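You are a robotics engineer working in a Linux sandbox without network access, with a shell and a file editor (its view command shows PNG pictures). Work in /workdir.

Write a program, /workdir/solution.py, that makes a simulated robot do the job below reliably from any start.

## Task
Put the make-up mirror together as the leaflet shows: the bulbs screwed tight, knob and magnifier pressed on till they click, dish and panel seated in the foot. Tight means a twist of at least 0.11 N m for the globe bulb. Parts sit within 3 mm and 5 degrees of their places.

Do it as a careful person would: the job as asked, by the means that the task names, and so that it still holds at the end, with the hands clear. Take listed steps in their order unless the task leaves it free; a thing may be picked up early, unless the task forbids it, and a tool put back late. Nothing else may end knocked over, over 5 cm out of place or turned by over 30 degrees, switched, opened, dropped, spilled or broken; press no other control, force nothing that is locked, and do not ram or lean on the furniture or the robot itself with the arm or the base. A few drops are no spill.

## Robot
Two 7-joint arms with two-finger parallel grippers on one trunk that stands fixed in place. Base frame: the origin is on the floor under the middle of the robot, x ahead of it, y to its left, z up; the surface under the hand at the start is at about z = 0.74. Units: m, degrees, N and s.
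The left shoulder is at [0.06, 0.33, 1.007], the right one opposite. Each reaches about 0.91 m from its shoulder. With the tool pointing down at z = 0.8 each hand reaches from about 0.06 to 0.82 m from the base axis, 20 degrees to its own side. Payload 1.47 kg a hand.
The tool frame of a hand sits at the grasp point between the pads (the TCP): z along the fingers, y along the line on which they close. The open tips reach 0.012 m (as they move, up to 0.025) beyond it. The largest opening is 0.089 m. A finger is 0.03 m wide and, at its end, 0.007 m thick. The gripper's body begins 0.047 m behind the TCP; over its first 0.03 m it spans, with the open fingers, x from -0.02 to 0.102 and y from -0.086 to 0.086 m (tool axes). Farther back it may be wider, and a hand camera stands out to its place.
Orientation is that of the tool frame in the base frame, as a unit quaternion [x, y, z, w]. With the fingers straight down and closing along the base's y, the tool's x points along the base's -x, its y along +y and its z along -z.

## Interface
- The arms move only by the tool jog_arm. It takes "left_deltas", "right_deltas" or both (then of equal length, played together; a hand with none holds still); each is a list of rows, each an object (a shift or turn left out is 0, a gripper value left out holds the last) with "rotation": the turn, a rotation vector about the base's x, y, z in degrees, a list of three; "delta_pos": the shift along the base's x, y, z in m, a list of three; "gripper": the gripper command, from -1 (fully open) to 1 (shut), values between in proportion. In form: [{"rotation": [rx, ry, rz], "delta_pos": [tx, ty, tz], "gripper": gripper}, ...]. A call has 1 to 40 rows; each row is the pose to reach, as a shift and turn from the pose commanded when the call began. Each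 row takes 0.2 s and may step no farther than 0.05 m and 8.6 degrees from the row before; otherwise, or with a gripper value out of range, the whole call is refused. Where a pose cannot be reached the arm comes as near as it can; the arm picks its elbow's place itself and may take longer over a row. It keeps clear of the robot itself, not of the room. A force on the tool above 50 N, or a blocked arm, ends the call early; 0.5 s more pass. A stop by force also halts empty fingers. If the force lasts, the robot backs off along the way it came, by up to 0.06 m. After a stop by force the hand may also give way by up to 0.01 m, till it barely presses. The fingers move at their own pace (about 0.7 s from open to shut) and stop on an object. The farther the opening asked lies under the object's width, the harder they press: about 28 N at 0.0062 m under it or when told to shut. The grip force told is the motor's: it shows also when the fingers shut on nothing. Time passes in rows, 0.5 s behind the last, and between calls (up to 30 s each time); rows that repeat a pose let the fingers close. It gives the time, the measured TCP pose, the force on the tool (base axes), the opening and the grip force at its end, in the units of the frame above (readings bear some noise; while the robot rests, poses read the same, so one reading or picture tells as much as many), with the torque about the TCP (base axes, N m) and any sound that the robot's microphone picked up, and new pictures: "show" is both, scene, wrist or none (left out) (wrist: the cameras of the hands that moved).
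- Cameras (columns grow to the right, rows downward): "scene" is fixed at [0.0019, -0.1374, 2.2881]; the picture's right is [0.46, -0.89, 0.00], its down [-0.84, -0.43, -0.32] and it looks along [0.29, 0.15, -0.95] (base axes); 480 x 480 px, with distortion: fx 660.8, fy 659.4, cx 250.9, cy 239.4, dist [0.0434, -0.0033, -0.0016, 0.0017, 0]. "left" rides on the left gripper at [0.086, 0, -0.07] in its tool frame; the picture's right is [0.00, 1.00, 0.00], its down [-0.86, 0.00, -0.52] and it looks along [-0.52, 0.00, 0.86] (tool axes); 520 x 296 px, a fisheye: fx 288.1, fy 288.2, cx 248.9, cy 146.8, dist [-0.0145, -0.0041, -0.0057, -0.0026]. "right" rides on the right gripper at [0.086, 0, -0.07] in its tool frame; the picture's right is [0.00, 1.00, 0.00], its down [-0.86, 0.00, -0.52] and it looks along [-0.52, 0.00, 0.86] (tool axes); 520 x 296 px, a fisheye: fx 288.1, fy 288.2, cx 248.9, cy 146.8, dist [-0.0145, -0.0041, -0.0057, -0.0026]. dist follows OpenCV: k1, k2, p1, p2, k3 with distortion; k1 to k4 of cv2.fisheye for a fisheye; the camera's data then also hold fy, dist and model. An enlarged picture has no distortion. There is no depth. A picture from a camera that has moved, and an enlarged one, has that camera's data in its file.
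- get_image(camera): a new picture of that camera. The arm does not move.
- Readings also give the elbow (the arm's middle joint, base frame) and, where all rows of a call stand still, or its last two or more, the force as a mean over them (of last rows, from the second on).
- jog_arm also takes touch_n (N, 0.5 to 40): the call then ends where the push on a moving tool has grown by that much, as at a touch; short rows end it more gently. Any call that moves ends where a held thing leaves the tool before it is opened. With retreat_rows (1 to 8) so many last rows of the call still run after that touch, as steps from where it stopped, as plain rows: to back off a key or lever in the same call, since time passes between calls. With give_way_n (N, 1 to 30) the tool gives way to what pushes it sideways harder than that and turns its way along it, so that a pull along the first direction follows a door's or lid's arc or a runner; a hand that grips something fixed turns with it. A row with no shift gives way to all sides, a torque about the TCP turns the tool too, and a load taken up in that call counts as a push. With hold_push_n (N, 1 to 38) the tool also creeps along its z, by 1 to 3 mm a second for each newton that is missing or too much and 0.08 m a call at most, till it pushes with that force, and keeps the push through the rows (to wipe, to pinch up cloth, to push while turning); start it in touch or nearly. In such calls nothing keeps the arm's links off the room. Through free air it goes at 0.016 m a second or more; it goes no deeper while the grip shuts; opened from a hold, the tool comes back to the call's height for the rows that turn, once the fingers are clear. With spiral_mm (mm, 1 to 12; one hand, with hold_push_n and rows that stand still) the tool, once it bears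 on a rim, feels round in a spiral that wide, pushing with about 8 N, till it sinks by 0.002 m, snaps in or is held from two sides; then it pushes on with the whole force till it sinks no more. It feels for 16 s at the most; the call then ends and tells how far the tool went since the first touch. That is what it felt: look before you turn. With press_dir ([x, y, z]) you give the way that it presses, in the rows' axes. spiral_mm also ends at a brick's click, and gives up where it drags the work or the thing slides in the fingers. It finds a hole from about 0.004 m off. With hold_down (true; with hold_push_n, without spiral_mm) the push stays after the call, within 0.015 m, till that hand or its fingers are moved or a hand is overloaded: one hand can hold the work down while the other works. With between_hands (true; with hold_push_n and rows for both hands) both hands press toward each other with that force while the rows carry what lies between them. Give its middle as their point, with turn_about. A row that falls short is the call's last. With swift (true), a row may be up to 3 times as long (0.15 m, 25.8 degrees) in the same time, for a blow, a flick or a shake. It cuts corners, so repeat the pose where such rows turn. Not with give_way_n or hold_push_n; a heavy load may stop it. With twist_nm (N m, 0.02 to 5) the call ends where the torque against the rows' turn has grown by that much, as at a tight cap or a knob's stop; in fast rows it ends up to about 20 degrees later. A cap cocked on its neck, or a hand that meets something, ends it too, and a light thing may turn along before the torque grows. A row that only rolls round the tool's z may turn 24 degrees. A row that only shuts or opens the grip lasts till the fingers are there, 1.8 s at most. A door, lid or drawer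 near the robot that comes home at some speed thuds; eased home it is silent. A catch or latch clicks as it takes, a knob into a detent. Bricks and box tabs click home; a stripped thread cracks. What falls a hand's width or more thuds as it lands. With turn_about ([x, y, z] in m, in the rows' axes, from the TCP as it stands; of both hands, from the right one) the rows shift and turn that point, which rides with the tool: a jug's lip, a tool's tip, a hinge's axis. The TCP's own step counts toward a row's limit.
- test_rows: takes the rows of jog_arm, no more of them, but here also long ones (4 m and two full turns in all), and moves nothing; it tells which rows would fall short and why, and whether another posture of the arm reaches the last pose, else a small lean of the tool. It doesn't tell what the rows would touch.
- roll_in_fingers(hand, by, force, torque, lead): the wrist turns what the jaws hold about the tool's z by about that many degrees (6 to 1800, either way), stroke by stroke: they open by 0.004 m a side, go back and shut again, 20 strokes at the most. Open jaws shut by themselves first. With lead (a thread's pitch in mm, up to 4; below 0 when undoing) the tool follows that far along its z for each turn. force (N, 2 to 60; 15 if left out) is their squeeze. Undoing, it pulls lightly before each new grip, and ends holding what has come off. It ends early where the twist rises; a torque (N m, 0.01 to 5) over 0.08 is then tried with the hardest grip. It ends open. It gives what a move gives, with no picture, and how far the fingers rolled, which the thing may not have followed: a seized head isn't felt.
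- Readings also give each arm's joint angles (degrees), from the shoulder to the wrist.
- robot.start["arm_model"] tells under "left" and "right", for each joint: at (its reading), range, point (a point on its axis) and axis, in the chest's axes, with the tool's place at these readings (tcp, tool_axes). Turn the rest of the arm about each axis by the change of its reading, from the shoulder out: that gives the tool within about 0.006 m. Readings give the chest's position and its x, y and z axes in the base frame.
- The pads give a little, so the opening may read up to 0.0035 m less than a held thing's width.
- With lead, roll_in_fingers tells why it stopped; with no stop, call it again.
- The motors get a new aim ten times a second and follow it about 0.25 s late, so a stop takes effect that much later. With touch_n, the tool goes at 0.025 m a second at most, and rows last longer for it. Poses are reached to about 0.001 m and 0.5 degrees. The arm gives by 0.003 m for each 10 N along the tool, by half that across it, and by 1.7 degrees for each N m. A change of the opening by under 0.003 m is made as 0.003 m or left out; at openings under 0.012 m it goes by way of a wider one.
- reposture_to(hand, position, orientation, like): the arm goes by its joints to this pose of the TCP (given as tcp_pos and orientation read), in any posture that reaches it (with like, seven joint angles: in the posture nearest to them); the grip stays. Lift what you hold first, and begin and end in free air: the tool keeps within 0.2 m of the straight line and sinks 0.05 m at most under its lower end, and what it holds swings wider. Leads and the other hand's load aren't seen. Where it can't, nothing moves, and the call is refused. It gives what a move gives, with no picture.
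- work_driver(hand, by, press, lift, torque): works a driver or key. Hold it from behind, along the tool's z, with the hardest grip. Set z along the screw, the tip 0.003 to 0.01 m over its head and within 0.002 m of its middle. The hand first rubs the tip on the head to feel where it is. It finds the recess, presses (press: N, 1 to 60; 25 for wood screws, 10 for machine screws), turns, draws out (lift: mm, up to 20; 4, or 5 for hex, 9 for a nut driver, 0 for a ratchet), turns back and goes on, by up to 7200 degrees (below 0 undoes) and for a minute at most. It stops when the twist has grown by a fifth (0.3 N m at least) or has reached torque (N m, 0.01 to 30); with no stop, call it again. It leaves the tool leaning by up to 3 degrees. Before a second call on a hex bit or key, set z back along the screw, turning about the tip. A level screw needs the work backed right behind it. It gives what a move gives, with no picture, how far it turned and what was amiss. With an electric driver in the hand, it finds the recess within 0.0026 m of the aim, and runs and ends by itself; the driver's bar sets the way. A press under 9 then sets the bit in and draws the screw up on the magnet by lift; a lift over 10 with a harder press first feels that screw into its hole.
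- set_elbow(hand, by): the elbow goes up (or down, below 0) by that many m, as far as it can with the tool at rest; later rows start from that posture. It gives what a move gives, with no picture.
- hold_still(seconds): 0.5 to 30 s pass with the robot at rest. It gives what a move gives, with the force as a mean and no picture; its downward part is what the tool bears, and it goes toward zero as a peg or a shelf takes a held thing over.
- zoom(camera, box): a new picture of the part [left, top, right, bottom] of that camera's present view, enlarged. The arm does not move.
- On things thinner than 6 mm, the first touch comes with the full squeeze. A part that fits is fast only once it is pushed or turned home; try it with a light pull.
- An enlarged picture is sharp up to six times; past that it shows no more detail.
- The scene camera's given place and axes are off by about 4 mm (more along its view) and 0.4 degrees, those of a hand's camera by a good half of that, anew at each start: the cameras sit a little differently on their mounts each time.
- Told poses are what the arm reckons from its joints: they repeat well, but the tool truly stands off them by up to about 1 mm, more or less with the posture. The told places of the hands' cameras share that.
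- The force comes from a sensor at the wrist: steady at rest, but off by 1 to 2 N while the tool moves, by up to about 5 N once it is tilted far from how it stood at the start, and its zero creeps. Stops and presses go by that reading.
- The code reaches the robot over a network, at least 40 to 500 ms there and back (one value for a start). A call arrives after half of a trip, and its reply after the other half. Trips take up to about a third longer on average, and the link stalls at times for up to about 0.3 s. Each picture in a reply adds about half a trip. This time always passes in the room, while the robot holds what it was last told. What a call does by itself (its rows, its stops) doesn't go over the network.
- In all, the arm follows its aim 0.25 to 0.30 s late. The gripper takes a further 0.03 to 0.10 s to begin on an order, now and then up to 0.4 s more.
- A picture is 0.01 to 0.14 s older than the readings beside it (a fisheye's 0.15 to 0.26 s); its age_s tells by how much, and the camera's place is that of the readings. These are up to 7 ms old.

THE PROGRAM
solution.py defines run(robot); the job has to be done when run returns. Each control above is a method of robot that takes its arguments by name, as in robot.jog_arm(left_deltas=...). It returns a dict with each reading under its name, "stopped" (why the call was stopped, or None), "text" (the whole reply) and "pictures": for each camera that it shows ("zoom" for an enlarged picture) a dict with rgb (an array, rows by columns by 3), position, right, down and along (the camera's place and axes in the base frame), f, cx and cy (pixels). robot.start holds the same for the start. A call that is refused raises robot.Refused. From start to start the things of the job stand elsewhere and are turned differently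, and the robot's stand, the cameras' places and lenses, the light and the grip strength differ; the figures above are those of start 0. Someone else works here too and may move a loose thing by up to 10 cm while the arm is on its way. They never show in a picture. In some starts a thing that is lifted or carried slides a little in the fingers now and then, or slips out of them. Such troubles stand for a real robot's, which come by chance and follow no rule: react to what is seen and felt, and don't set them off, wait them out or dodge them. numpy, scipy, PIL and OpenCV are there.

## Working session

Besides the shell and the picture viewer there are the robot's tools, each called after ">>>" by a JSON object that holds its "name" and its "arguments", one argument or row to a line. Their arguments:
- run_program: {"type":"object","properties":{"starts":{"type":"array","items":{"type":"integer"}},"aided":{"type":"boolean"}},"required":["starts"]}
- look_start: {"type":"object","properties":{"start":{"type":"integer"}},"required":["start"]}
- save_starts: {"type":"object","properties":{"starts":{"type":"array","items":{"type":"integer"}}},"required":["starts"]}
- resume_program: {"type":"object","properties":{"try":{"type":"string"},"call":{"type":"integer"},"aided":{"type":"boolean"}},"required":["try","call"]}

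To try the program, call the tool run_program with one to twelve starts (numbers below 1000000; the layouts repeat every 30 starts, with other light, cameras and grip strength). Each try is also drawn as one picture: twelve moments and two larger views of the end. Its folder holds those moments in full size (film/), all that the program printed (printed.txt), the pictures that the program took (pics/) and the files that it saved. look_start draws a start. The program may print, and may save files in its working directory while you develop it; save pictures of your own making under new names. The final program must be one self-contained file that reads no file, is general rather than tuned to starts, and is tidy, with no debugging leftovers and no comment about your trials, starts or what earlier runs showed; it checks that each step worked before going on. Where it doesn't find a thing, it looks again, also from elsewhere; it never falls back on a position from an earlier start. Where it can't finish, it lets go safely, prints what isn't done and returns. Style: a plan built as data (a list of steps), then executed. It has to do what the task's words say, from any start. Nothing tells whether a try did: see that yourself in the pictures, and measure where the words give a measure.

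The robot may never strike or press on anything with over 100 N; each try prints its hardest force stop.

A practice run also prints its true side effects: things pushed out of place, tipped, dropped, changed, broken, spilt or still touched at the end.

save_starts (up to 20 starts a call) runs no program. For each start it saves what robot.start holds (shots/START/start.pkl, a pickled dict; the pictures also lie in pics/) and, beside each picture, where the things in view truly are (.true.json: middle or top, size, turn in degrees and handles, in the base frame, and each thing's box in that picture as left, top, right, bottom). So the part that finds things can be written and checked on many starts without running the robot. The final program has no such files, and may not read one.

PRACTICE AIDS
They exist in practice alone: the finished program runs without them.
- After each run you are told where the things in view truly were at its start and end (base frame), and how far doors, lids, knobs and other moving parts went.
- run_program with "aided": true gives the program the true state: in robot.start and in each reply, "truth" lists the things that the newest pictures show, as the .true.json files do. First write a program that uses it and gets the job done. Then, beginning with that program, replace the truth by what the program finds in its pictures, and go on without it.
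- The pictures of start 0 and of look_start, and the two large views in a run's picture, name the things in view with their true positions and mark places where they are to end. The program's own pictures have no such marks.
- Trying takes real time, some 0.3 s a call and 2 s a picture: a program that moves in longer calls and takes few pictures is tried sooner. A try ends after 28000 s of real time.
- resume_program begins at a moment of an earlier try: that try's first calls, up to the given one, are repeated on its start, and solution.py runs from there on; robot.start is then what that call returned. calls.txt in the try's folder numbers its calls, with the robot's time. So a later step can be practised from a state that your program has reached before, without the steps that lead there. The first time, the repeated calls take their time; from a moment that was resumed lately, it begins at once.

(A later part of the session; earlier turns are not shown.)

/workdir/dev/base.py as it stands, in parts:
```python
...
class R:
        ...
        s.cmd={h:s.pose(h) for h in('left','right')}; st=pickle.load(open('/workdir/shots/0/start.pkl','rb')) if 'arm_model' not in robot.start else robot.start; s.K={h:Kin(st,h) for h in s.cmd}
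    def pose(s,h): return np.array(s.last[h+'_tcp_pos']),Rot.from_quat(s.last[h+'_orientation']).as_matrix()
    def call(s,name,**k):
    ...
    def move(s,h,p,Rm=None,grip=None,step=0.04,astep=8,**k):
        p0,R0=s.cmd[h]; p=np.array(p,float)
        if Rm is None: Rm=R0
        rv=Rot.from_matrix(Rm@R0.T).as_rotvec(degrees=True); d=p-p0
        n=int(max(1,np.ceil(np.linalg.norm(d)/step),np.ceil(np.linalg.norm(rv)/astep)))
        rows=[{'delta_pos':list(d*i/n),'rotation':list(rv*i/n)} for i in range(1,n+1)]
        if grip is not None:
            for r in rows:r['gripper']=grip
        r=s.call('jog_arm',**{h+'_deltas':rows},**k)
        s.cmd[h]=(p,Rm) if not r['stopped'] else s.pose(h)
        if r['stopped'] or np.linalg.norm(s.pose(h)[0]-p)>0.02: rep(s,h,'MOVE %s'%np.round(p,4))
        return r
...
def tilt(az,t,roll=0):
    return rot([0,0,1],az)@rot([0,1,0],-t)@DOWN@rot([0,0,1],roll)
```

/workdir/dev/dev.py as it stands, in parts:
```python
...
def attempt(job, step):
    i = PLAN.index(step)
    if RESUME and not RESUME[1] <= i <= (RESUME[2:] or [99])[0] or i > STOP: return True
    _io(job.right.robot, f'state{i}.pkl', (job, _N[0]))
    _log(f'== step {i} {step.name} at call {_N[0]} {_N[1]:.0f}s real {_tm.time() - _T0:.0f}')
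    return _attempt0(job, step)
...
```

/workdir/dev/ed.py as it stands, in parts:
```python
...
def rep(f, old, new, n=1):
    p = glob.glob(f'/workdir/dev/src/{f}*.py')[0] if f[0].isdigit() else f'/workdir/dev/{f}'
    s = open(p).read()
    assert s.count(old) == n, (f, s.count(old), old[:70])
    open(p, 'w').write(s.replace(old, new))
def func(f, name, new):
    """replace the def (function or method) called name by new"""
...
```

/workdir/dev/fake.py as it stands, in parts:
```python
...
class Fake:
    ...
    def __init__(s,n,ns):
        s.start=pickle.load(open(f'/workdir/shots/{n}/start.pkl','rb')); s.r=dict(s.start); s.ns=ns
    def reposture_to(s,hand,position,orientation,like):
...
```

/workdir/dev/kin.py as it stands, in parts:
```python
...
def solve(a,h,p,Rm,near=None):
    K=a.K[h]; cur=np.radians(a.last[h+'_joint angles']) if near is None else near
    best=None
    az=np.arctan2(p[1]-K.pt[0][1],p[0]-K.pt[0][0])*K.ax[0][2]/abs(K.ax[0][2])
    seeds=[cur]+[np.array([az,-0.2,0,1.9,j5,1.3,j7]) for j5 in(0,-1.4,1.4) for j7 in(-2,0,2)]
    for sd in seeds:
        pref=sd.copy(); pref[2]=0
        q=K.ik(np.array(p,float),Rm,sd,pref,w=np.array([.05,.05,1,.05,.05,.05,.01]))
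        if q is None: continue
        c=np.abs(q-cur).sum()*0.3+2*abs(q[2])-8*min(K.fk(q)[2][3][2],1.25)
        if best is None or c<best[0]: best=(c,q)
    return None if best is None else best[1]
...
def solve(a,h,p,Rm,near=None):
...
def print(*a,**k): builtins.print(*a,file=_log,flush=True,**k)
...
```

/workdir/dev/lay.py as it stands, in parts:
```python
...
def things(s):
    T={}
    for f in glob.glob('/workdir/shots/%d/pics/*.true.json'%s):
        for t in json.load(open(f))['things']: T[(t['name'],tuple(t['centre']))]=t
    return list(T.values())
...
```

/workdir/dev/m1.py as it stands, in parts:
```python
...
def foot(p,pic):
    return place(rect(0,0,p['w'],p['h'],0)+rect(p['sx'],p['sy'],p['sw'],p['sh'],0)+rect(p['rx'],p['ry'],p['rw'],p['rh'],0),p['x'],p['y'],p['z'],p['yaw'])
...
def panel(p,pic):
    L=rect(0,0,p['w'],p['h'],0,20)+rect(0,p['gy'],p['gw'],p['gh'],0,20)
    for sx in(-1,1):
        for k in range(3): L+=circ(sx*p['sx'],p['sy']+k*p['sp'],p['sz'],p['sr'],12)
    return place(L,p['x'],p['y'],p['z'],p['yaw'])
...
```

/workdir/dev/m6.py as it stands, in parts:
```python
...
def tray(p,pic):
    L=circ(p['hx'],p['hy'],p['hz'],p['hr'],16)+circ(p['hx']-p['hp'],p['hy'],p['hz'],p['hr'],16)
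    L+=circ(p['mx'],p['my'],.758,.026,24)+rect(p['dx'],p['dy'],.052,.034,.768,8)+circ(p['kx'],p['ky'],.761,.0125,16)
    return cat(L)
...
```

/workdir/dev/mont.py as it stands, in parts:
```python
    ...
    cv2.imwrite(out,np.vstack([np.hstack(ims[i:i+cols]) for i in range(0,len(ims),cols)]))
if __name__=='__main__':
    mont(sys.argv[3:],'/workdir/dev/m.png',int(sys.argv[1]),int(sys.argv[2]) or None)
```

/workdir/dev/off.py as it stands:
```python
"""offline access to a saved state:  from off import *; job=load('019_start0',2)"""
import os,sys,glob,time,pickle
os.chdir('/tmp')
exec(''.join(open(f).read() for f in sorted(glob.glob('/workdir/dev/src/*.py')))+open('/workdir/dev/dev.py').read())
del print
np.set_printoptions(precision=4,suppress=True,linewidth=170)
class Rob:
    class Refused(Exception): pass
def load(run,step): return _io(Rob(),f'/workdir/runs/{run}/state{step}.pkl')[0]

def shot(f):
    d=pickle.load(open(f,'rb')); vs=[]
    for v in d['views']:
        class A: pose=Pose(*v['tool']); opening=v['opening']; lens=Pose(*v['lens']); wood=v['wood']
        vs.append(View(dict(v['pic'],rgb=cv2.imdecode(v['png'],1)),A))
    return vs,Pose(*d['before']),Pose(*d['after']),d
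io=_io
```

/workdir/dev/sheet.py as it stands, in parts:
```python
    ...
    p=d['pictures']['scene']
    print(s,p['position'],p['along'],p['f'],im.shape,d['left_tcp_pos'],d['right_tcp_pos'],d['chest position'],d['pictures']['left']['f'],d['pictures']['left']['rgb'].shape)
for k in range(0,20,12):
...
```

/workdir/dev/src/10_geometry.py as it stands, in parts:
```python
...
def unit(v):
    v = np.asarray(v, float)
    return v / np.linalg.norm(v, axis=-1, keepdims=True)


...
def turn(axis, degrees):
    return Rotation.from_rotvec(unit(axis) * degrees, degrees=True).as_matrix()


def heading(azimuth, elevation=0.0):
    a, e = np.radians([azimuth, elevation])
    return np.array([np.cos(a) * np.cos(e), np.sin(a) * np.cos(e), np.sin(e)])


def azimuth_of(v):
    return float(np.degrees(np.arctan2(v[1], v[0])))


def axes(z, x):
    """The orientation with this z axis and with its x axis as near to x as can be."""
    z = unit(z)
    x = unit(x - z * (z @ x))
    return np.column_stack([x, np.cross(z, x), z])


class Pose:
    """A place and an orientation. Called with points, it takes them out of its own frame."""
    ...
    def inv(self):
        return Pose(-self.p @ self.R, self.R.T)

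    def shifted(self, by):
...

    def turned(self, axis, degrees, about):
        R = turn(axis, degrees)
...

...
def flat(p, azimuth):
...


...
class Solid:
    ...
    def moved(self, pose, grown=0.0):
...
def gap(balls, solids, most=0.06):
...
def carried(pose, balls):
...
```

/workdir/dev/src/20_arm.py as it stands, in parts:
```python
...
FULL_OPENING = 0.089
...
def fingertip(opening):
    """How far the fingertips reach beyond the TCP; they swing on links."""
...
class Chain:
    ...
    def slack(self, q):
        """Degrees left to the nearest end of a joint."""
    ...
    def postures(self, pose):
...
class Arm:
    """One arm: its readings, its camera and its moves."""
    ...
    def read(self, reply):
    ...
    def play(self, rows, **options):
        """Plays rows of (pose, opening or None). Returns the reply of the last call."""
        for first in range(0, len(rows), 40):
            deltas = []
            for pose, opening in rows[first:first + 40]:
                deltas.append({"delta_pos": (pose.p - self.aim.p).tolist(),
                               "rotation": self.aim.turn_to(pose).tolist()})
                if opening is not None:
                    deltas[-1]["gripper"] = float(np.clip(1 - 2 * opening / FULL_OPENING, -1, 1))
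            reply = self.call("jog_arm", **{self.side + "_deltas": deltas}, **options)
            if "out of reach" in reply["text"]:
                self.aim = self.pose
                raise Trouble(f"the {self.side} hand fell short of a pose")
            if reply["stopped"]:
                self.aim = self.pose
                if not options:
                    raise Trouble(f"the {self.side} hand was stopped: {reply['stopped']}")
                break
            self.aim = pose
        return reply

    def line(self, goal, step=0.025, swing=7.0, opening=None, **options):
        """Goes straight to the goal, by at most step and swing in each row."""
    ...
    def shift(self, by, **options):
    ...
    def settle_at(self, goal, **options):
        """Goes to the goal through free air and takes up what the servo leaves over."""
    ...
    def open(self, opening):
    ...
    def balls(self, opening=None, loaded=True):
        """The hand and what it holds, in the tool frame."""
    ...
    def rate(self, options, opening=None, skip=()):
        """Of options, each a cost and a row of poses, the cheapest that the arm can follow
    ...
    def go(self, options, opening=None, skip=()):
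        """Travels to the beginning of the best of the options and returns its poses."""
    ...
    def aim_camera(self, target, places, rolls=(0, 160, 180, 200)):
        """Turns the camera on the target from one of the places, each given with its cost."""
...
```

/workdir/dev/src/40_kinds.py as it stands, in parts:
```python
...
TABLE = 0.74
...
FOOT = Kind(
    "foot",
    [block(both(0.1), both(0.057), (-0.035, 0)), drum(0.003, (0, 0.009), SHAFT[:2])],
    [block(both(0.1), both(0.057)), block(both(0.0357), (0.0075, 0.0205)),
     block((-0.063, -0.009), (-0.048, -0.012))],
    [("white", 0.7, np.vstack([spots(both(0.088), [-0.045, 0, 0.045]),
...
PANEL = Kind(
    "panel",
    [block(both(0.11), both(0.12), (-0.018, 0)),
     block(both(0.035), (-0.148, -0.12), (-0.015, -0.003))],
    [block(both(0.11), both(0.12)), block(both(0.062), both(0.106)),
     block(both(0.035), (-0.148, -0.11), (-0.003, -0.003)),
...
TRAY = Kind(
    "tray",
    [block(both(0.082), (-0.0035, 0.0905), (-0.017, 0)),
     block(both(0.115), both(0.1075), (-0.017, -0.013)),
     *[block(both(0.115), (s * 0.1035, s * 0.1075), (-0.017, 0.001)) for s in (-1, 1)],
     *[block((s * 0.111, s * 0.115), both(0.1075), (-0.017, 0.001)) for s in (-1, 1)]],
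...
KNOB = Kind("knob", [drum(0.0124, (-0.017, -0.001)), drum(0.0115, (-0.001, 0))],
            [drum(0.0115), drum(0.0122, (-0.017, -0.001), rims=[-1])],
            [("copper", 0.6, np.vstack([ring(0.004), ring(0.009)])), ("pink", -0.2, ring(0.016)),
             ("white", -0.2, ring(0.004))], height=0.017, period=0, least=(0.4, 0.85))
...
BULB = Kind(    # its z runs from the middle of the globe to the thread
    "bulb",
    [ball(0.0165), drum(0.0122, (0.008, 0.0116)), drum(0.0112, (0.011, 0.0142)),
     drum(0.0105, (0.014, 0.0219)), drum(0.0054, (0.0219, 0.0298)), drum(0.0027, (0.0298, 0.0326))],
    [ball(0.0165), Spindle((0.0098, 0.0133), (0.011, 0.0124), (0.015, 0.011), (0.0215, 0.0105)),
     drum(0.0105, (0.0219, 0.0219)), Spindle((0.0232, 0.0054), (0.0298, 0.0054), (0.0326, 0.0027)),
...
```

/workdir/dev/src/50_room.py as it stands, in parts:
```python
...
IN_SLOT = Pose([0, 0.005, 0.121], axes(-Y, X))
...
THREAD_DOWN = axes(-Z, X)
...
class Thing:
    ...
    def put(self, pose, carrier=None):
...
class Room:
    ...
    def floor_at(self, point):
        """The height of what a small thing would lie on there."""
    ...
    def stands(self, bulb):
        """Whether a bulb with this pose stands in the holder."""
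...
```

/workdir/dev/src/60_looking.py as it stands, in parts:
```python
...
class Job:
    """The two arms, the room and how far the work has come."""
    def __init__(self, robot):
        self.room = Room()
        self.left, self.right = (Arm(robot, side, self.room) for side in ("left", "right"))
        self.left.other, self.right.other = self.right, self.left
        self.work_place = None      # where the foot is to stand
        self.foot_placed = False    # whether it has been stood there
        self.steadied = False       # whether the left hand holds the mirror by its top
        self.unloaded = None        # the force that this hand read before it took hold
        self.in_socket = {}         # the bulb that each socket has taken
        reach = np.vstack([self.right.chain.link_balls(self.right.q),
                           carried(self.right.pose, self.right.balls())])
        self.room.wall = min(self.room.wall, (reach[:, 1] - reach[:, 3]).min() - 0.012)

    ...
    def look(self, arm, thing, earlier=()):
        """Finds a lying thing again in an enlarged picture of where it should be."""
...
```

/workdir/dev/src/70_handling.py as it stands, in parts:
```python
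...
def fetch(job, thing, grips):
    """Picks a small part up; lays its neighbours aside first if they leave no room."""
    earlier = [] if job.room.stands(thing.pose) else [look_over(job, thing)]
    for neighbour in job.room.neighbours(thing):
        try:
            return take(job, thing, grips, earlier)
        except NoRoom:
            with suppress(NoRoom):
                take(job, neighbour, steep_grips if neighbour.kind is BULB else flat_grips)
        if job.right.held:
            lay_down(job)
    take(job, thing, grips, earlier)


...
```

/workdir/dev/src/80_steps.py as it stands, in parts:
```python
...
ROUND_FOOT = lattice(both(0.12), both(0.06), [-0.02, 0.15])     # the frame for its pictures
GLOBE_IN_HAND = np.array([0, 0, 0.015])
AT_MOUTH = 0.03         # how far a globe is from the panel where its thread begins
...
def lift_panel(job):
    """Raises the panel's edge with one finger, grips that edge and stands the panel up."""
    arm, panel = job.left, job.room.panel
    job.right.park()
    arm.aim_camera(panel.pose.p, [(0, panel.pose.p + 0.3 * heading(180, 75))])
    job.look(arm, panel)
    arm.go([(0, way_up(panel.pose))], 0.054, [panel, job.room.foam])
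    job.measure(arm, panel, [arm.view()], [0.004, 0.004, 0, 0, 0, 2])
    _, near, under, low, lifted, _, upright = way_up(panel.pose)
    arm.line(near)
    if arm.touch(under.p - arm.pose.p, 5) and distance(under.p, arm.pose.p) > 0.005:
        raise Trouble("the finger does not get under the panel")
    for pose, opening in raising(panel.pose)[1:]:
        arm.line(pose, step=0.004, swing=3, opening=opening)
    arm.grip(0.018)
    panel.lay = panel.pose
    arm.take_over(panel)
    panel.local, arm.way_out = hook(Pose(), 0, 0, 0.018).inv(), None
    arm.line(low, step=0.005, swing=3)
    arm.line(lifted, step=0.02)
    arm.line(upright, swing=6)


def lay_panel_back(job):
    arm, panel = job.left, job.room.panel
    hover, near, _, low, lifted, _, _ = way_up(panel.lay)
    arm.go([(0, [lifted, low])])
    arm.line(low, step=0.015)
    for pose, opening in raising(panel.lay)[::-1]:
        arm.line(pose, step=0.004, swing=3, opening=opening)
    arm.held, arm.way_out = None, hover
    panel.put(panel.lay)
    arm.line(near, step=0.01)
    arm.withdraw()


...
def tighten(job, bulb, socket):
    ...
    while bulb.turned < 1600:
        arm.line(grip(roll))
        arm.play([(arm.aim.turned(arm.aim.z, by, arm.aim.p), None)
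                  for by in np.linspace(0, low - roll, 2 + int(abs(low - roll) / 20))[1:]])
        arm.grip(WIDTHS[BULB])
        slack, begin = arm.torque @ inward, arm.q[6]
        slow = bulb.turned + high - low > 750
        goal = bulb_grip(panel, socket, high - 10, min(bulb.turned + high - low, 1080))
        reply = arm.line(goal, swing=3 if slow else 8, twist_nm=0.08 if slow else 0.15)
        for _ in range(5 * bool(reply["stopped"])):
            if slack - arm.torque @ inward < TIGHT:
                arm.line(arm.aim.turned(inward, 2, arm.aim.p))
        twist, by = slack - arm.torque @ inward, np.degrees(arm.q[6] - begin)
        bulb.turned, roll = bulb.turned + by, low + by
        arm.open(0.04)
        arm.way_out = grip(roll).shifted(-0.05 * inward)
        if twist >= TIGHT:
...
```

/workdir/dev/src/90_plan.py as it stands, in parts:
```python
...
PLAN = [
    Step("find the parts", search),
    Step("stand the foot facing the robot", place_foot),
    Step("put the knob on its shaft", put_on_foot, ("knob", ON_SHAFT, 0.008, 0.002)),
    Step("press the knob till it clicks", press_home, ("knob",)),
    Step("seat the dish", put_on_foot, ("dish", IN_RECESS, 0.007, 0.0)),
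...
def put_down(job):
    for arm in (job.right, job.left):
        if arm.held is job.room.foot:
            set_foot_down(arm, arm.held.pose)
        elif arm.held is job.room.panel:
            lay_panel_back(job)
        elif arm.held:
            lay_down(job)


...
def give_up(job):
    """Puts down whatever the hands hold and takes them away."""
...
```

```bash
cd /workdir/dev; cat > sim.py <<'EOF'
"""kinematic stand-in with perfect sight:  python3 sim.py first last [from_step stop_step]"""
import os,sys,glob,time,pickle,traceback
os.environ['OMP_NUM_THREADS']=os.environ['OPENBLAS_NUM_THREADS']='1'
exec(''.join(open(f).read() for f in sorted(glob.glob(os.environ.get('SRC','/workdir/dev/src')+'/*.py'))))
np.set_printoptions(precision=3,suppress=True,linewidth=170)
V=int(os.environ.get('V',0))
class Fake:
    class Refused(Exception): pass
    def __init__(s,n):
        s.start=pickle.load(open(f'/workdir/shots/{n}/start.pkl','rb')); s.r=dict(s.start,stopped=None,text=''); s.n=0; s.twist=0
    def set(s,arm,pose,q):
        h=arm.side; s.r[h+'_tcp_pos']=pose.p; s.r[h+'_orientation']=Rotation.from_matrix(pose.R).as_quat(); s.r[h+'_joint angles']=np.degrees(q)
    def reposture_to(s,hand,position,orientation,like):
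        s.n+=1; s.set(getattr(s.job,hand),Pose(position,Rotation.from_quat(orientation).as_matrix()),np.radians(like)); return dict(s.r)
    def hold_still(s,seconds): return dict(s.r)
    def jog_arm(s,left_deltas=None,right_deltas=None,**k):
        s.n+=1; arm=s.job.left if left_deltas else s.job.right; q=arm.q[None]; text=''; stopped=None; pose=arm.pose
        for row in left_deltas or right_deltas:
            goal=Pose(arm.aim.p+row['delta_pos'],Rotation.from_rotvec(row['rotation'],degrees=True).as_matrix()@arm.aim.R)
            q2,ok=arm.chain.solve(goal,q)
            if not ok[0] or arm.chain.slack(q2[0])<0 or np.abs(q2-q).max()>0.9:
                text='out of reach'
                if V: print('   short',sys._getframe(4).f_code.co_name,goal.p,np.degrees(q[0]).round(),np.degrees(q2[0]).round(),ok)
                break
            if 'twist_nm' in k:
                s.twist+=np.degrees(q2[0,6]-q[0,6])
            q,pose=q2,goal
            if 'gripper' in row: s.r[arm.side+'_width']=(1-row['gripper'])/2*FULL_OPENING; s.r[arm.side+'_torque']=np.zeros(3)
            if 'twist_nm' in k and s.twist>900:
                s.twist=0; stopped='twist'; s.r[arm.side+'_torque']=-0.3*pose.z; break
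        s.set(arm,pose,q[0]); return dict(s.r,text=text,stopped=stopped)
def _grip(self,width):
    self.open(width-0.001); self.width=width
Arm.grip=_grip
def _touch(self,by,force,step=0.002):
    who=sys._getframe(1).f_code.co_name
    d={'press_home':0.004,'set_foot_down':0.006,'lay_down':0.006}.get(who)
    self.shift(unit(by)*d if d else by,step=0.01); return bool(d)
Arm.touch=_touch
def _push(self,*a,**k): self.snaps+=1
Arm.push=_push; Arm.bear=lambda *a,**k:None; Arm.view=lambda *a,**k:None; Arm.calibrate=lambda s:None
def _look(self,arm,thing,earlier=()):
    if thing.kind is BULB and not thing.carrier and not self.room.stands(thing.pose):
        thing.put(Pose([*thing.pose.p[:2],self.room.floor_at(thing.pose.p)+0.0165],thing.pose.R))
Job.look=_look; Job.measure=Job.confirm=Job.check_hand=lambda *a,**k:None; Job.align=lambda s,a,t,v:v
def insert(arm,seat,way,lead,force):
    g=seat@arm.held.local.inv(); arm.settle_at(g.shifted(-(lead+0.004)*way)); arm.line(g); return 0.0
def is_caught(*a): return True
def look_over(job,thing):
    arm, middle = job.right, thing.pose.p
    across = azimuth_of(thing.pose.z) + 90 if thing.kind is BULB else 180
    arm.aim_camera(middle, [(abs(off) / 40 + (rise - 55) / 15 * (thing.kind is BULB), middle + 0.24 * heading(across + side + off, rise))
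                            for side, off, rise in product((0, 180), (0, 35, -35), (55, 75))], range(0, 360, 45))
    job.look(arm,thing)
def search(job): pass
def overlap(room,thing,pose,least):
    others=[t for t in room.things if t is not thing and not t.lost]
    own=carried(pose,thing.kind.balls())
    for t in others:
        solids=t.solids()
        if t is room.tray and thing.kind.small: solids=solids[:1]+solids[2:]
        if gap(own,solids)<least or gap(carried(t.pose,t.kind.balls()),[s.moved(pose) for s in thing.kind.body])<(least if t is not room.tray or not thing.kind.small else 0): return True
def layout(job,seed):
    r=np.random.default_rng(seed); room=job.room; u=lambda a: r.uniform(-1,1,np.shape(a))*a
    s=np.array([r.choice([0,.05,.1,.15]),r.choice([0,0,0,-.05,-.05,-.1])])
    room.wall=-0.5+0.8*s[1]
    def place(thing,make,least):
        for _ in range(3000):
            pose=make()
            if not overlap(room,thing,pose,least): return thing.put(pose)
        raise SystemExit('no layout')
    room.tray.put(flat([*(s+[.398,-.125]+u([.025,.017])),TABLE+TRAY.height],u(9.)))
    place(room.panel,lambda:flat([*(s+[.404,.39]+u([.055,.045])),TABLE+PANEL.height],-90+u(23.)),0.01); room.foam.put(room.panel.pose)
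    place(room.leaflet,lambda:flat([*(s+[.665,.14]+u([.04,.07])),TABLE],-90+u(16.)),0.01)
    place(room.foot,lambda:flat([*(s+[.41,.13]+u([.07,.06])),TABLE+FOOT.height],u(180.)),0.008)
    T=room.tray.pose
    room.knob.put(flat(T([-.078,-.056,-.013+KNOB.height]),0))
    holes=room.holes(); order=[1,3,5]+list(r.permutation([0,2,4])); k=r.choice([3,3,3,4,4,5])
    for b,i in zip(room.bulbs[:k],order): b.put(Pose(holes[i],THREAD_DOWN))
    def spot(h):
        while True:
            p=T([r.uniform(-.09,.17),r.uniform(-.2,.05),0]); f=room.floor_at(p)
            if f<TABLE+.01: return [*p[:2],f+h]
    for t in (room.dish,room.magnifier): place(t,lambda:flat(spot(t.kind.height),u(180.)),0.003)
    for b in room.bulbs[k:]:
        def make():
            a=u(180.); return Pose(spot(.0165),axes(heading(a,r.choice([1,1,1,1,1,-19,-19,-9,8,30])),heading(a+90)))
        place(b,make,0.003)
    return s
def trial(seed,stop=99):
    robot=Fake(seed%30); job=robot.job=Job(robot); s=layout(job,seed); room=job.room; t0=time.time(); said=[]
    globals()['print']=lambda *a: (said.append(' '.join(map(str,a))), V and sys.stdout.write(said[-1]+'\n'))
    ok='ok'
    for i,step in enumerate(PLAN[:stop+1]):
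        pickle.dump(0,open(os.devnull,'wb'))
        if V: print('== step',i,step.name,robot.n)
        try: good=attempt(job,step)
        except Exception: good=False; said.append(traceback.format_exc())
        if not good:
            ok=f'FAIL at {i}'
            if not os.environ.get('KEEP'):
                give_up(job); ok+=' STILL HOLDS'*bool(job.right.held or job.left.held)
            break
    del globals()['print']
    P=lambda t:f'{t.p[0]:.2f},{t.p[1]:.2f},{azimuth_of(t.x):.0f}'
    count={m:said.count(m) for m in said}
    print(seed,ok,f'{time.time()-t0:.0f}s moves {robot.n} stand {s} foam {P(room.foam.pose)} work',P(job.work_place) if job.work_place else '-',*([] if V else [f'| {n}x {m}' for m,n in count.items()]),flush=True)
    return job
if __name__=='__main__':
    a=[int(x) for x in sys.argv[1:]]
    for seed in range(a[0],a[1]): trial(seed,*a[2:])
EOF
python3 - <<'EOF'
import sys; sys.path.insert(0,'/workdir/dev')
from off import *
for r in ('035_start23','035_start25','031_start15'):
    j=load(r,1); print(j.room.leaflet.pose.p,azimuth_of(j.room.leaflet.pose.x),j.room.tray.pose.p,j.room.panel.pose.p)
EOF
(timeout 500 python3 sim.py 0 3 > /tmp/s0.txt 2>&1 &) ; timeout 500 python3 sim.py 3 6; cat /tmp/s0.txt
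```

```text
[0.6606 0.1138 0.74  ] -96.06443725646334 [ 0.4488 -0.1274  0.757 ] [0.4132 0.3621 0.788 ]
[0.7286 0.1041 0.74  ] -77.59624840458174 [ 0.4771 -0.1236  0.757 ] [0.5187 0.4015 0.788 ]
[0.6048 0.1723 0.74  ] -89.64288718582443 [ 0.3884 -0.1138  0.757 ] [0.3854 0.4114 0.788 ]
3 ok 25s moves 538 stand [0.15 0.  ] foam 0.51,0.38,-91 work 0.54,0.15,-90
4 ok 23s moves 525 stand [ 0.1 -0.1] foam 0.52,0.28,-76 work 0.64,0.04,-90
5 ok 22s moves 540 stand [ 0.1  -0.05] foam 0.45,0.33,-94 work 0.55,0.09,-90
0 ok 29s moves 623 stand [ 0.15 -0.05] foam 0.59,0.38,-85 work 0.50,0.10,-70
1 ok 28s moves 571 stand [ 0.05 -0.05] foam 0.43,0.33,-75 work 0.51,0.10,-80
2 FAIL at 5 9s moves 71 stand [0.15 0.  ] foam 0.57,0.41,-104 work 0.48,0.16,-70 | 10x seat the panel: the left hand has no room
```

```bash
cd /workdir/dev; sed -i 's/s+\[.665,.14\]/s+[.643,.14]/' sim.py; rm -rf src_033; cp -r src src_033; SRC=/workdir/dev/src_033 python3 sim.py 0 60 > /tmp/s0.txt 2>&1 & cd /workdir/dev; SRC=/workdir/dev/src_033 python3 sim.py 60 120 > /tmp/s1.txt 2>&1; wait; cat /tmp/s0.txt /tmp/s1.txt | grep -c " ok "; cat /tmp/s0.txt /tmp/s1.txt | grep "|\|FAIL" | cut -c1-260
```

```text
Still running in the background as job /tmp/bash_jobs.1000/da54a4fe3d5a (pid 4981).
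```

```bash
cat /tmp/bash_jobs.1000/da54a4fe3d5a/stdout; cat /tmp/bash_jobs.1000/da54a4fe3d5a/stderr | tail
```

```text
74
2 FAIL at 5 9s moves 71 stand [0.15 0.  ] foam 0.57,0.41,-104 work 0.48,0.16,-70 | 10x seat the panel: the left hand has no room
7 FAIL at 5 8s moves 70 stand [ 0.15 -0.05] foam 0.53,0.37,-113 work 0.51,0.11,-70 | 10x seat the panel: the left hand has no room
10 FAIL at 12 22s moves 471 stand [ 0.15 -0.1 ] foam 0.56,0.26,-81 work 0.63,0.02,-60 | 10x screw in bulb 6: the right hand has no room
14 FAIL at 11 STILL HOLDS 33s moves 288 stand [ 0.   -0.05] foam 0.42,0.34,-78 work 0.50,0.12,-80 | 10x screw in bulb 5: the right hand has no room
16 FAIL at 10 STILL HOLDS 32s moves 238 stand [ 0.1  -0.05] foam 0.52,0.30,-73 work 0.63,0.06,-90 | 10x screw in bulb 4: the right hand has no room
20 FAIL at 5 7s moves 71 stand [0.15 0.  ] foam 0.54,0.35,-108 work 0.49,0.11,-80 | 10x seat the panel: the left hand has no room
32 FAIL at 10 STILL HOLDS 34s moves 243 stand [0.15 0.  ] foam 0.57,0.43,-69 work 0.50,0.15,-70 | 10x screw in bulb 4: the right hand has no room
36 FAIL at 12 STILL HOLDS 37s moves 401 stand [0.05 0.  ] foam 0.47,0.39,-88 work 0.54,0.16,-90 | 10x screw in bulb 6: the right hand has no room
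37 FAIL at 11 33s moves 326 stand [ 0.   -0.05] foam 0.38,0.34,-68 work 0.47,0.09,-80 | 10x screw in bulb 5: there is no room to grip the bulb
38 FAIL at 10 STILL HOLDS 31s moves 238 stand [0. 0.] foam 0.45,0.35,-75 work 0.54,0.12,-90 | 10x screw in bulb 4: the right hand has no room
39 FAIL at 5 9s moves 71 stand [ 0.15 -0.05] foam 0.56,0.37,-106 work 0.49,0.09,-70 | 10x seat the panel: the left hand has no room
44 FAIL at 5 11s moves 72 stand [0.1 0. ] foam 0.47,0.42,-105 work 0.49,0.16,-70 | 10x seat the panel: the left hand has no room
45 FAIL at 12 STILL HOLDS 37s moves 430 stand [ 0.15 -0.05] foam 0.56,0.37,-76 work 0.49,0.11,-80 | 10x screw in bulb 6: the right hand has no room
46 FAIL at 12 STILL HOLDS 36s moves 423 stand [ 0.1 -0.1] foam 0.55,0.25,-84 work 0.62,0.01,-90 | 10x screw in bulb 6: the right hand has no room
47 FAIL at 11 STILL HOLDS 34s moves 302 stand [ 0.   -0.05] foam 0.46,0.32,-104 work 0.56,0.08,-90 | 10x screw in bulb 5: the right hand has no room
50 FAIL at 5 8s moves 72 stand [ 0.15 -0.05] foam 0.53,0.35,-110 work 0.51,0.10,-70 | 10x seat the panel: the left hand has no room
52 FAIL at 5 9s moves 71 stand [ 0.15 -0.05] foam 0.56,0.38,-95 work 0.50,0.11,-70 | 10x seat the panel: the left hand has no room
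59 FAIL at 5 7s moves 71 stand [ 0.15 -0.05] foam 0.52,0.31,-113 work 0.51,0.05,-80 | 10x seat the panel: the left hand has no room
65 FAIL at 7 15s moves 102 stand [0. 0.] foam 0.45,0.40,-100 work 0.50,0.14,-90 | 10x screw in bulb 1: the right hand has no room
66 FAIL at 5 9s moves 72 stand [ 0.15 -0.1 ] foam 0.55,0.32,-108 work 0.50,0.04,-90 | 10x seat the panel: the left hand has no room
67 FAIL at 5 10s moves 71 stand [0.15 0.  ] foam 0.56,0.38,-99 work 0.47,0.15,-70 | 10x seat the panel: the left hand has no room
68 FAIL at 5 9s moves 70 stand [0.05 0.  ] foam 0.51,0.41,-107 work 0.42,0.16,-70 | 10x seat the panel: the left hand has no room
69 FAIL at 12 STILL HOLDS 36s moves 417 stand [ 0.   -0.05] foam 0.40,0.37,-88 work 0.53,0.09,-90 | 10x screw in bulb 6: the right hand has no room
70 FAIL at 5 9s moves 70 stand [0.1 0. ] foam 0.53,0.39,-103 work 0.45,0.15,-70 | 10x seat the panel: the left hand has no room
71 FAIL at 11 STILL HOLDS 35s moves 298 stand [0.15 0.  ] foam 0.52,0.35,-89 work 0.49,0.12,-90 | 10x screw in bulb 5: the right hand has no room
72 FAIL at 11 STILL HOLDS 35s moves 311 stand [ 0.15 -0.1 ] foam 0.58,0.27,-87 work 0.48,0.03,-80 | 10x screw in bulb 5: the right hand has no room
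73 FAIL at 12 28s moves 474 stand [0.15 0.  ] foam 0.52,0.35,-74 work 0.60,0.12,-70 | 10x screw in bulb 6: the right hand has no room
79 FAIL at 11 STILL HOLDS 34s moves 304 stand [ 0.  -0.1] foam 0.36,0.26,-91 work 0.53,0.02,-90 | 10x screw in bulb 5: the right hand has no room
81 FAIL at 7 13s moves 103 stand [0. 0.] foam 0.40,0.39,-92 work 0.50,0.16,-90 | 10x screw in bulb 1: the right hand has no room
84 FAIL at 10 STILL HOLDS 34s moves 243 stand [ 0.1  -0.05] foam 0.47,0.36,-83 work 0.49,0.12,-70 | 10x screw in bulb 4: the right hand has no room
85 FAIL at 5 11s moves 71 stand [0.1 0. ] foam 0.55,0.42,-102 work 0.49,0.17,-70 | 10x seat the panel: the left hand has no room
87 FAIL at 12 STILL HOLDS 33s moves 420 stand [ 0.1  -0.05] foam 0.50,0.31,-88 work 0.53,0.08,-90 | 10x screw in bulb 6: the right hand has no room
88 FAIL at 5 10s moves 71 stand [0.1 0. ] foam 0.52,0.36,-105 work 0.45,0.12,-70 | 10x seat the panel: the left hand has no room
89 FAIL at 11 STILL HOLDS 36s moves 310 stand [ 0.15 -0.05] foam 0.56,0.38,-77 work 0.52,0.12,-80 | 10x screw in bulb 5: the right hand has no room
90 FAIL at 11 STILL HOLDS 30s moves 299 stand [0.1 0. ] foam 0.53,0.36,-81 work 0.45,0.12,-80 | 10x screw in bulb 5: the right hand has no room
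91 FAIL at 5 10s moves 71 stand [0.1 0. ] foam 0.54,0.43,-100 work 0.48,0.18,-70 | 10x seat the panel: the left hand has no room
92 FAIL at 12 STILL HOLDS 34s moves 419 stand [ 0.05 -0.05] foam 0.40,0.37,-111 work 0.50,0.10,-90 | 10x screw in bulb 6: the right hand has no room
93 FAIL at 12 22s moves 511 stand [ 0.15 -0.1 ] foam 0.57,0.25,-68 work 0.63,0.02,-70 | 10x screw in bulb 6: the right hand has no room
96 FAIL at 5 9s moves 71 stand [ 0.15 -0.05] foam 0.56,0.36,-109 work 0.50,0.11,-70 | 10x seat the panel: the left hand has no room
99 FAIL at 5 9s moves 72 stand [ 0.15 -0.05] foam 0.57,0.35,-100 work 0.50,0.10,-70 | 10x seat the panel: the left hand has no room
102 FAIL at 11 STILL HOLDS 35s moves 303 stand [0.05 0.  ] foam 0.47,0.39,-72 work 0.56,0.16,-80 | 10x screw in bulb 5: the right hand has no room
105 FAIL at 10 STILL HOLDS 30s moves 240 stand [ 0.05 -0.05] foam 0.44,0.31,-72 work 0.56,0.09,-80 | 10x screw in bulb 4: the right hand has no room
112 FAIL at 12 STILL HOLDS 35s moves 403 stand [0. 0.] foam 0.36,0.39,-75 work 0.50,0.18,-70 | 10x screw in bulb 6: the right hand has no room
113 FAIL at 10 STILL HOLDS 34s moves 237 stand [0.05 0.  ] foam 0.45,0.43,-90 work 0.50,0.16,-70 | 10x screw in bulb 4: the right hand has no room
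114 FAIL at 10 STILL HOLDS 31s moves 241 stand [ 0.   -0.05] foam 0.42,0.35,-93 work 0.50,0.09,-90 | 10x screw in bulb 4: the right hand has no room
116 FAIL at 12 STILL HOLDS 33s moves 402 stand [0. 0.] foam 0.40,0.40,-99 work 0.54,0.15,-90 | 10x screw in bulb 6: the right hand has no room
```

```bash
cd /workdir/dev; cat > /tmp/t6.py <<'EOF'
import sys; sys.path.insert(0,'/workdir/dev')
from off import *
job=load('035_start25',5); ch=job.left.chain
def hk(panel,tilt,slant,opening,along,swing):
    edge = np.array([0.07, along, -0.018]) + 0.18 * heading(180, tilt)
    R = axes(heading(0, -slant), Y); up = heading(0, 90 - slant)
    p=Pose(edge + up * opening / 2 + (0.035 - fingertip(opening)) * R[:, 2], R)
    return panel @ p.turned(up,swing,edge+0.02*R[:,2])
def j4(p):
    q=ch.postures(p); return f'{np.degrees(q[:,3]).max():3.0f}' if len(q) else '  -'
V=[(0.04,0),(-0.04,0),(0.04,20),(0.04,35),(-0.04,15)]
print(V)
for x,y,yaw in [(.52,.40,-100),(.467,.424,-110),(.56,.38,-99),(.57,.41,-104),(.54,.43,-100),(.56,.36,-109),(.60,.43,-113),(.60,.43,-90),(.35,.3,-70),(.35,.22,-68)]:
    P=flat([x,y,.788],yaw)
    print(x,y,yaw,' | '.join(' '.join(j4(p) for p in (hk(P,0,35,.054,a,s).shifted(.07*Z-.07*hk(P,0,35,.054,a,s).z),hk(P,0,35,.054,a,s),hk(P,13,15,.018,a,s),hk(P,13,15,.018,a,s).shifted(.06*Z))) for a,s in V))
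EOF
python3 /tmp/t6.py; ls /workdir/runs/035_start23/film | head -20; python3 -c "
from lay import *
print([t for t in things(0)+things(23)+things(4) if 'foam' in t['name']])"
```

```text
[(0.04, 0), (-0.04, 0), (0.04, 20), (0.04, 35), (-0.04, 15)]
0.52 0.4 -100  50  73  47  52 |  76  93  74  77 |  92  99  85  88 | 112 114 104 106 |  98 108  93  96
0.467 0.424 -110  42  72  36  43 |  67  88  64  67 |  84  95  78  81 | 104 110  97 100 |  87 101  83  85
0.56 0.38 -99  34  65   -  38 |  71  88  70  72 |  88  95  81  84 | 110 110 101 103 |  96 105  91  93
0.57 0.41 -104   -   -   -   - |  38  70  31  40 |  69  79  59  63 |  95  98  86  89 |  77  90  71  74
0.54 0.43 -100   -  57   -   - |  60  81  57  61 |  80  89  72  75 | 103 105  94  97 |  87  98  82  84
0.56 0.36 -109   -  48   -   - |  52  76  49  53 |  75  85  67  70 | 100 102  91  93 |  82  94  77  80
0.6 0.43 -113   -   -   -   - |   -   -   -   - |   -  38   -   - |  66  73  51  57 |   -  57   -   -
0.6 0.43 -90   -  49   -   - |  64  80  62  65 |  83  87  74  77 | 106 104  95  98 |  92 100  87  89
0.35 0.3 -70 143 151 144 144 | 156 162 155 154 | 165 162 156 158 | 177 172 171 175 | 170 171 163 165
0.35 0.22 -68 160 160 156 156 | 173 174 167 171 | 176 171 174 173 |   - 177 176 174 | 174 174 175 168
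00_0s.png
01_39s.png
02_72s.png
03_117s.png
04_169s.png
05_237s.png
06_297s.png
07_410s.png
08_578s.png
09_766s.png
10_852s.png
11_972s.png
[{'name': 'foam mirror rest', 'centre': [0.39, 0.43, 0.755], 'size': [0.14, 0.18, 0.03], 'yaw': -68.0, 'tilt': 0, 'foot_top_z': [0.74, 0.77]}, {'name': 'foam mirror rest', 'centre': [0.414, 0.362, 0.755], 'size': [0.14, 0.18, 0.03], 'yaw': -80.0, 'tilt': 0, 'foot_top_z': [0.74, 0.77]}, {'name': 'foam mirror rest', 'centre': [0.437, 0.403, 0.755], 'size': [0.14, 0.18, 0.03], 'yaw': -108.0, 'tilt': 0, 'foot_top_z': [0.74, 0.77]}]
```

```bash
cd /workdir/dev; python3 -c "
import cv2
im=cv2.imread('/workdir/runs/035_start23/film/11_972s.png'); print(im.shape)
h,w=im.shape[:2]; c=im[int(h*.5):int(h*.72),int(w*.35):int(w*.63)]; c=(255*(c/255.)**.6).astype('uint8'); cv2.imwrite('m.png',cv2.resize(c,None,fx=6,fy=6,interpolation=cv2.INTER_CUBIC))"
```

```text
(400, 640, 3)
```

View /workdir/dev/m.png

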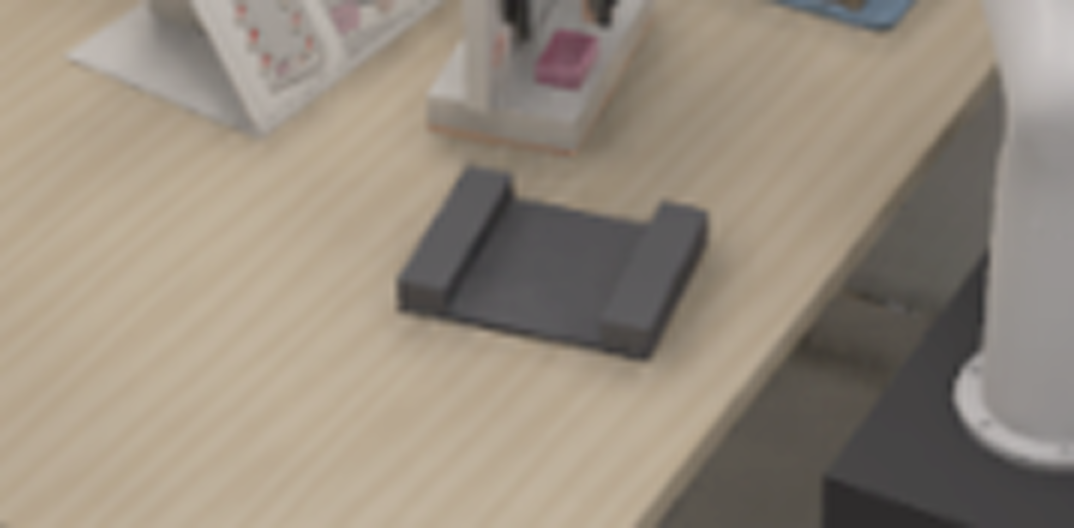

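```bash
cd /workdir/dev; python3 - <<'EOF'
from ed import *
func('80','hook','''
def hook(panel, hold, tilt=0, slant=0, opening=0.018):
    """The left hand at the panel's left edge, slanting down, with that edge raised by tilt."""
    along, swing = hold
    raised = Pose([0.07, along, -0.018], turn(Y, tilt))
    edge = raised @ Pose([-0.18 - 0.015 * heading(swing)[1], 0, 0], turn(Z, swing))
    slanted = Pose(R=axes(heading(0, tilt - slant), Y))
    return panel @ edge @ slanted @ Pose([0, opening / 2, 0.035 - fingertip(opening)])
''')
func('80','raising','''
def raising(lying, hold):
    """The poses and openings with which a finger under the panel's edge raises that edge."""
    return [(hook(lying, hold, tilt, slant, opening), opening) for tilt, slant, opening in (
        (0, 35, 0.054), (3, 33, 0.054), (6, 27, 0.054), (9, 21, 0.054), (13, 15, 0.054),
        (13, 15, 0.044), (13, 15, 0.034), (13, 15, 0.024), (13, 15, 0.018))]
''')
func('80','way_up','''
def way_up(lying, hold):
    """The hand's way under the lying panel, and on with it till it is upright."""
    steps = [pose for pose, _ in raising(lying, hold)]
    under = steps[0].shifted(-0.001 * Z)
    lifted = hook(lying, hold).shifted(0.24 * Z - max(0.0, lying.p[0] - 0.4) * X)
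    return [under.shifted(0.07 * Z - 0.07 * under.z), under.shifted(-0.05 * under.z), under,
            steps[4], steps[-1].shifted(0.06 * Z),
            *[lifted.turned(lying.x, by, lifted.p) for by in (0, 45, 90)]]


def best_hold(job):
    """The hold on the panel's edge with which the left arm lifts and seats it most easily."""
    arm, room = job.left, job.room

    def cost(hold):
        seated = hook(room.foot.pose @ IN_SLOT, hold)
        return (arm.rate([(0, way_up(room.panel.pose, hold))], 0.054, [room.panel, room.foam])[0]
                + arm.rate([(PANEL_HOLDS[hold], [seated])], 0.018, [room.panel])[0])

    return min(PANEL_HOLDS, key=cost)
''')
rep('80','''    arm.go([(0, way_up(panel.pose))], 0.054, [panel, job.room.foam])
''','''    hold = job.panel_hold = best_hold(job)
    arm.go([(0, way_up(panel.pose, hold))], 0.054, [panel, job.room.foam])
''')
rep('80','''    _, near, under, low, lifted, _, upright = way_up(panel.pose)
''','''    _, near, under, _, low, lifted, _, upright = way_up(panel.pose, hold)
''')
rep('80','raising(panel.pose)[1:]','raising(panel.pose, hold)[1:]')
rep('80','hook(Pose(), 0, 0, 0.018).inv()','hook(Pose(), hold).inv()')
rep('80','''    arm.line(lifted, step=0.02)
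''','''    arm.line(lifted, step=0.02, swing=3)
''')
rep('80','''    hover, near, _, low, lifted, _, _ = way_up(panel.lay)
''','''    hover, near, _, _, low, lifted, _, _ = way_up(panel.lay, job.panel_hold)
''')
rep('80','raising(panel.lay)[::-1]','raising(panel.lay, job.panel_hold)[::-1]')
rep('80','''GLOBE_IN_HAND =''','''PANEL_HOLDS = {     # where along its edge and at what angle the panel is taken, and the cost
    (0.04, 0): 0, (-0.04, 0): 2, (0.04, 20): 4, (-0.04, 10): 5, (0.04, 28): 6}
GLOBE_IN_HAND =''')
rep('60','''        self.steadied = False ''','''        self.panel_hold = None      # how the left hand has taken the panel
        self.steadied = False ''')
EOF
cat > /tmp/t7.py <<'EOF'
import sys; sys.path.insert(0,'/workdir/dev')
from off import *
job=load('035_start25',5); room=job.room
print(hook(Pose(),(0.04,0),9,21,0.054).p, hook(Pose(),(0.04,0),9,21,0.054).z)
room.foot.put(flat([.5,.13,.775],-90))
for x,y,yaw in [(.39,.41,-80),(.44,.39,-95),(.52,.40,-100),(.467,.424,-110),(.56,.38,-99),(.57,.41,-104),(.54,.43,-100),(.56,.36,-109),(.60,.43,-113),(.60,.40,-108),(.60,.43,-90),(.35,.38,-68)]:
    room.panel.put(flat([x,y,.788],yaw)); room.foam.put(room.panel.pose); room.leaflet.put(flat([.8,.1,TABLE],-90))
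    arm=job.left
    print(x,y,yaw,[(round(arm.rate([(0, way_up(room.panel.pose, h))], 0.054, [room.panel, room.foam])[0],1),round(arm.rate([(0, [hook(room.foot.pose @ IN_SLOT, h)])], 0.018, [room.panel])[0],1)) for h in PANEL_HOLDS],best_hold(job))
EOF
python3 /tmp/t7.py | sed 's/np.float64//g'; python3 - <<'EOF'
import numpy as np
exec(''.join(open(f'/workdir/dev/src_033/{f}').read() for f in ['10_geometry.py','20_arm.py','30_view.py','40_kinds.py','50_room.py','60_looking.py','70_handling.py','80_steps.py']))
print(hook(Pose(),9,21,0.054).p,hook(Pose(),9,21,0.054).z)
EOF
```

```text
[-0.0862  0.04    0.0308] [ 0.9336  0.     -0.3584]
0.39 0.41 -80 [((3.0), inf), ((2.9), inf), ((2.9), inf), ((2.9), inf), ((3.1), inf)] (0.04, 0)
0.44 0.39 -95 [((3.5), inf), ((3.1), inf), ((3.3), inf), ((3.0), inf), ((3.4), inf)] (0.04, 0)
0.52 0.4 -100 [((4.7), inf), ((3.9), inf), ((3.7), inf), ((3.6), inf), ((3.7), inf)] (0.04, 0)
0.467 0.424 -110 [((5.0), inf), ((4.2), inf), ((4.2), inf), ((3.9), inf), ((4.2), inf)] (0.04, 0)
0.56 0.38 -99 [((6.0), inf), ((4.0), inf), ((3.8), inf), ((3.7), inf), ((3.6), inf)] (0.04, 0)
0.57 0.41 -104 [(inf, inf), ((5.4), inf), ((4.6), inf), ((4.4), inf), ((4.1), inf)] (0.04, 0)
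0.54 0.43 -100 [(inf, inf), ((4.4), inf), ((4.2), inf), ((4.0), inf), ((4.0), inf)] (0.04, 0)
0.56 0.36 -109 [(inf, inf), ((4.6), inf), ((4.3), inf), ((4.1), inf), ((3.9), inf)] (0.04, 0)
0.6 0.43 -113 [(inf, inf), (inf, inf), (inf, inf), (inf, inf), (inf, inf)] (0.04, 0)
0.6 0.4 -108 [(inf, inf), (inf, inf), (inf, inf), (inf, inf), ((4.7), inf)] (0.04, 0)
0.6 0.43 -90 [(inf, inf), ((4.3), inf), ((4.1), inf), ((3.9), inf), ((3.8), inf)] (0.04, 0)
0.35 0.38 -68 [((2.9), inf), ((2.9), inf), ((2.9), inf), ((2.9), inf), ((3.0), inf)] (0.04, 0)
[-0.08619559  0.04        0.03079214] [ 0.93358043  0.         -0.35836795]
```

```bash
cd /workdir/dev; sed -i 's/^room.foot.put(flat/job.right.pose=Pose([.33,-.25,1.08],axes(-Z,-X)); job.right.q=job.right.chain.postures(job.right.pose)[4]\nroom.foot.put(flat/' /tmp/t7.py; python3 /tmp/t7.py | sed 's/np.float64//g; s/(\([0-9.]*\))/\1/g'
```

```text
[-0.0862  0.04    0.0308] [ 0.9336  0.     -0.3584]
0.39 0.41 -80 [(3.0, 1.6), (2.9, 1.7), (2.9, 1.9), (2.9, 2.0), (3.1, 2.1)] (0.04, 0)
0.44 0.39 -95 [(3.5, 1.6), (3.1, 1.7), (3.3, 1.9), (3.0, 3.5), (3.4, 3.0)] (0.04, 0)
0.52 0.4 -100 [(4.7, 1.6), (3.9, 1.7), (3.7, 1.9), (3.6, inf), (3.7, 3.7)] (0.04, 0)
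0.467 0.424 -110 [(5.0, 1.6), (4.2, 1.7), (4.2, 1.9), (3.9, inf), (4.2, 3.7)] (0.04, 0)
0.56 0.38 -99 [(6.0, 1.6), (4.0, 1.7), (3.8, 1.9), (3.7, 4.0), (3.6, 3.3)] (0.04, 0)
0.57 0.41 -104 [(inf, 1.6), (5.4, 1.7), (4.6, 1.9), (4.4, inf), (4.1, 3.7)] (-0.04, 0)
0.54 0.43 -100 [(inf, 1.6), (4.4, 1.7), (4.2, 1.9), (4.0, inf), (4.0, 3.7)] (-0.04, 0)
0.56 0.36 -109 [(inf, 1.6), (4.6, 1.7), (4.3, 1.9), (4.1, 3.2), (3.9, 2.8)] (-0.04, 0)
0.6 0.43 -113 [(inf, 1.6), (inf, 1.7), (inf, 1.9), (inf, inf), (inf, 3.6)] (0.04, 0)
0.6 0.4 -108 [(inf, 1.6), (inf, 1.7), (inf, 1.9), (inf, 4.2), (4.7, 3.1)] (0.04, 28)
0.6 0.43 -90 [(inf, 1.6), (4.3, 1.7), (4.1, 1.9), (3.9, inf), (3.8, 3.7)] (-0.04, 0)
0.35 0.38 -68 [(2.9, 1.6), (2.9, 1.7), (2.9, 1.9), (2.9, 2.0), (3.0, 2.1)] (0.04, 0)
```

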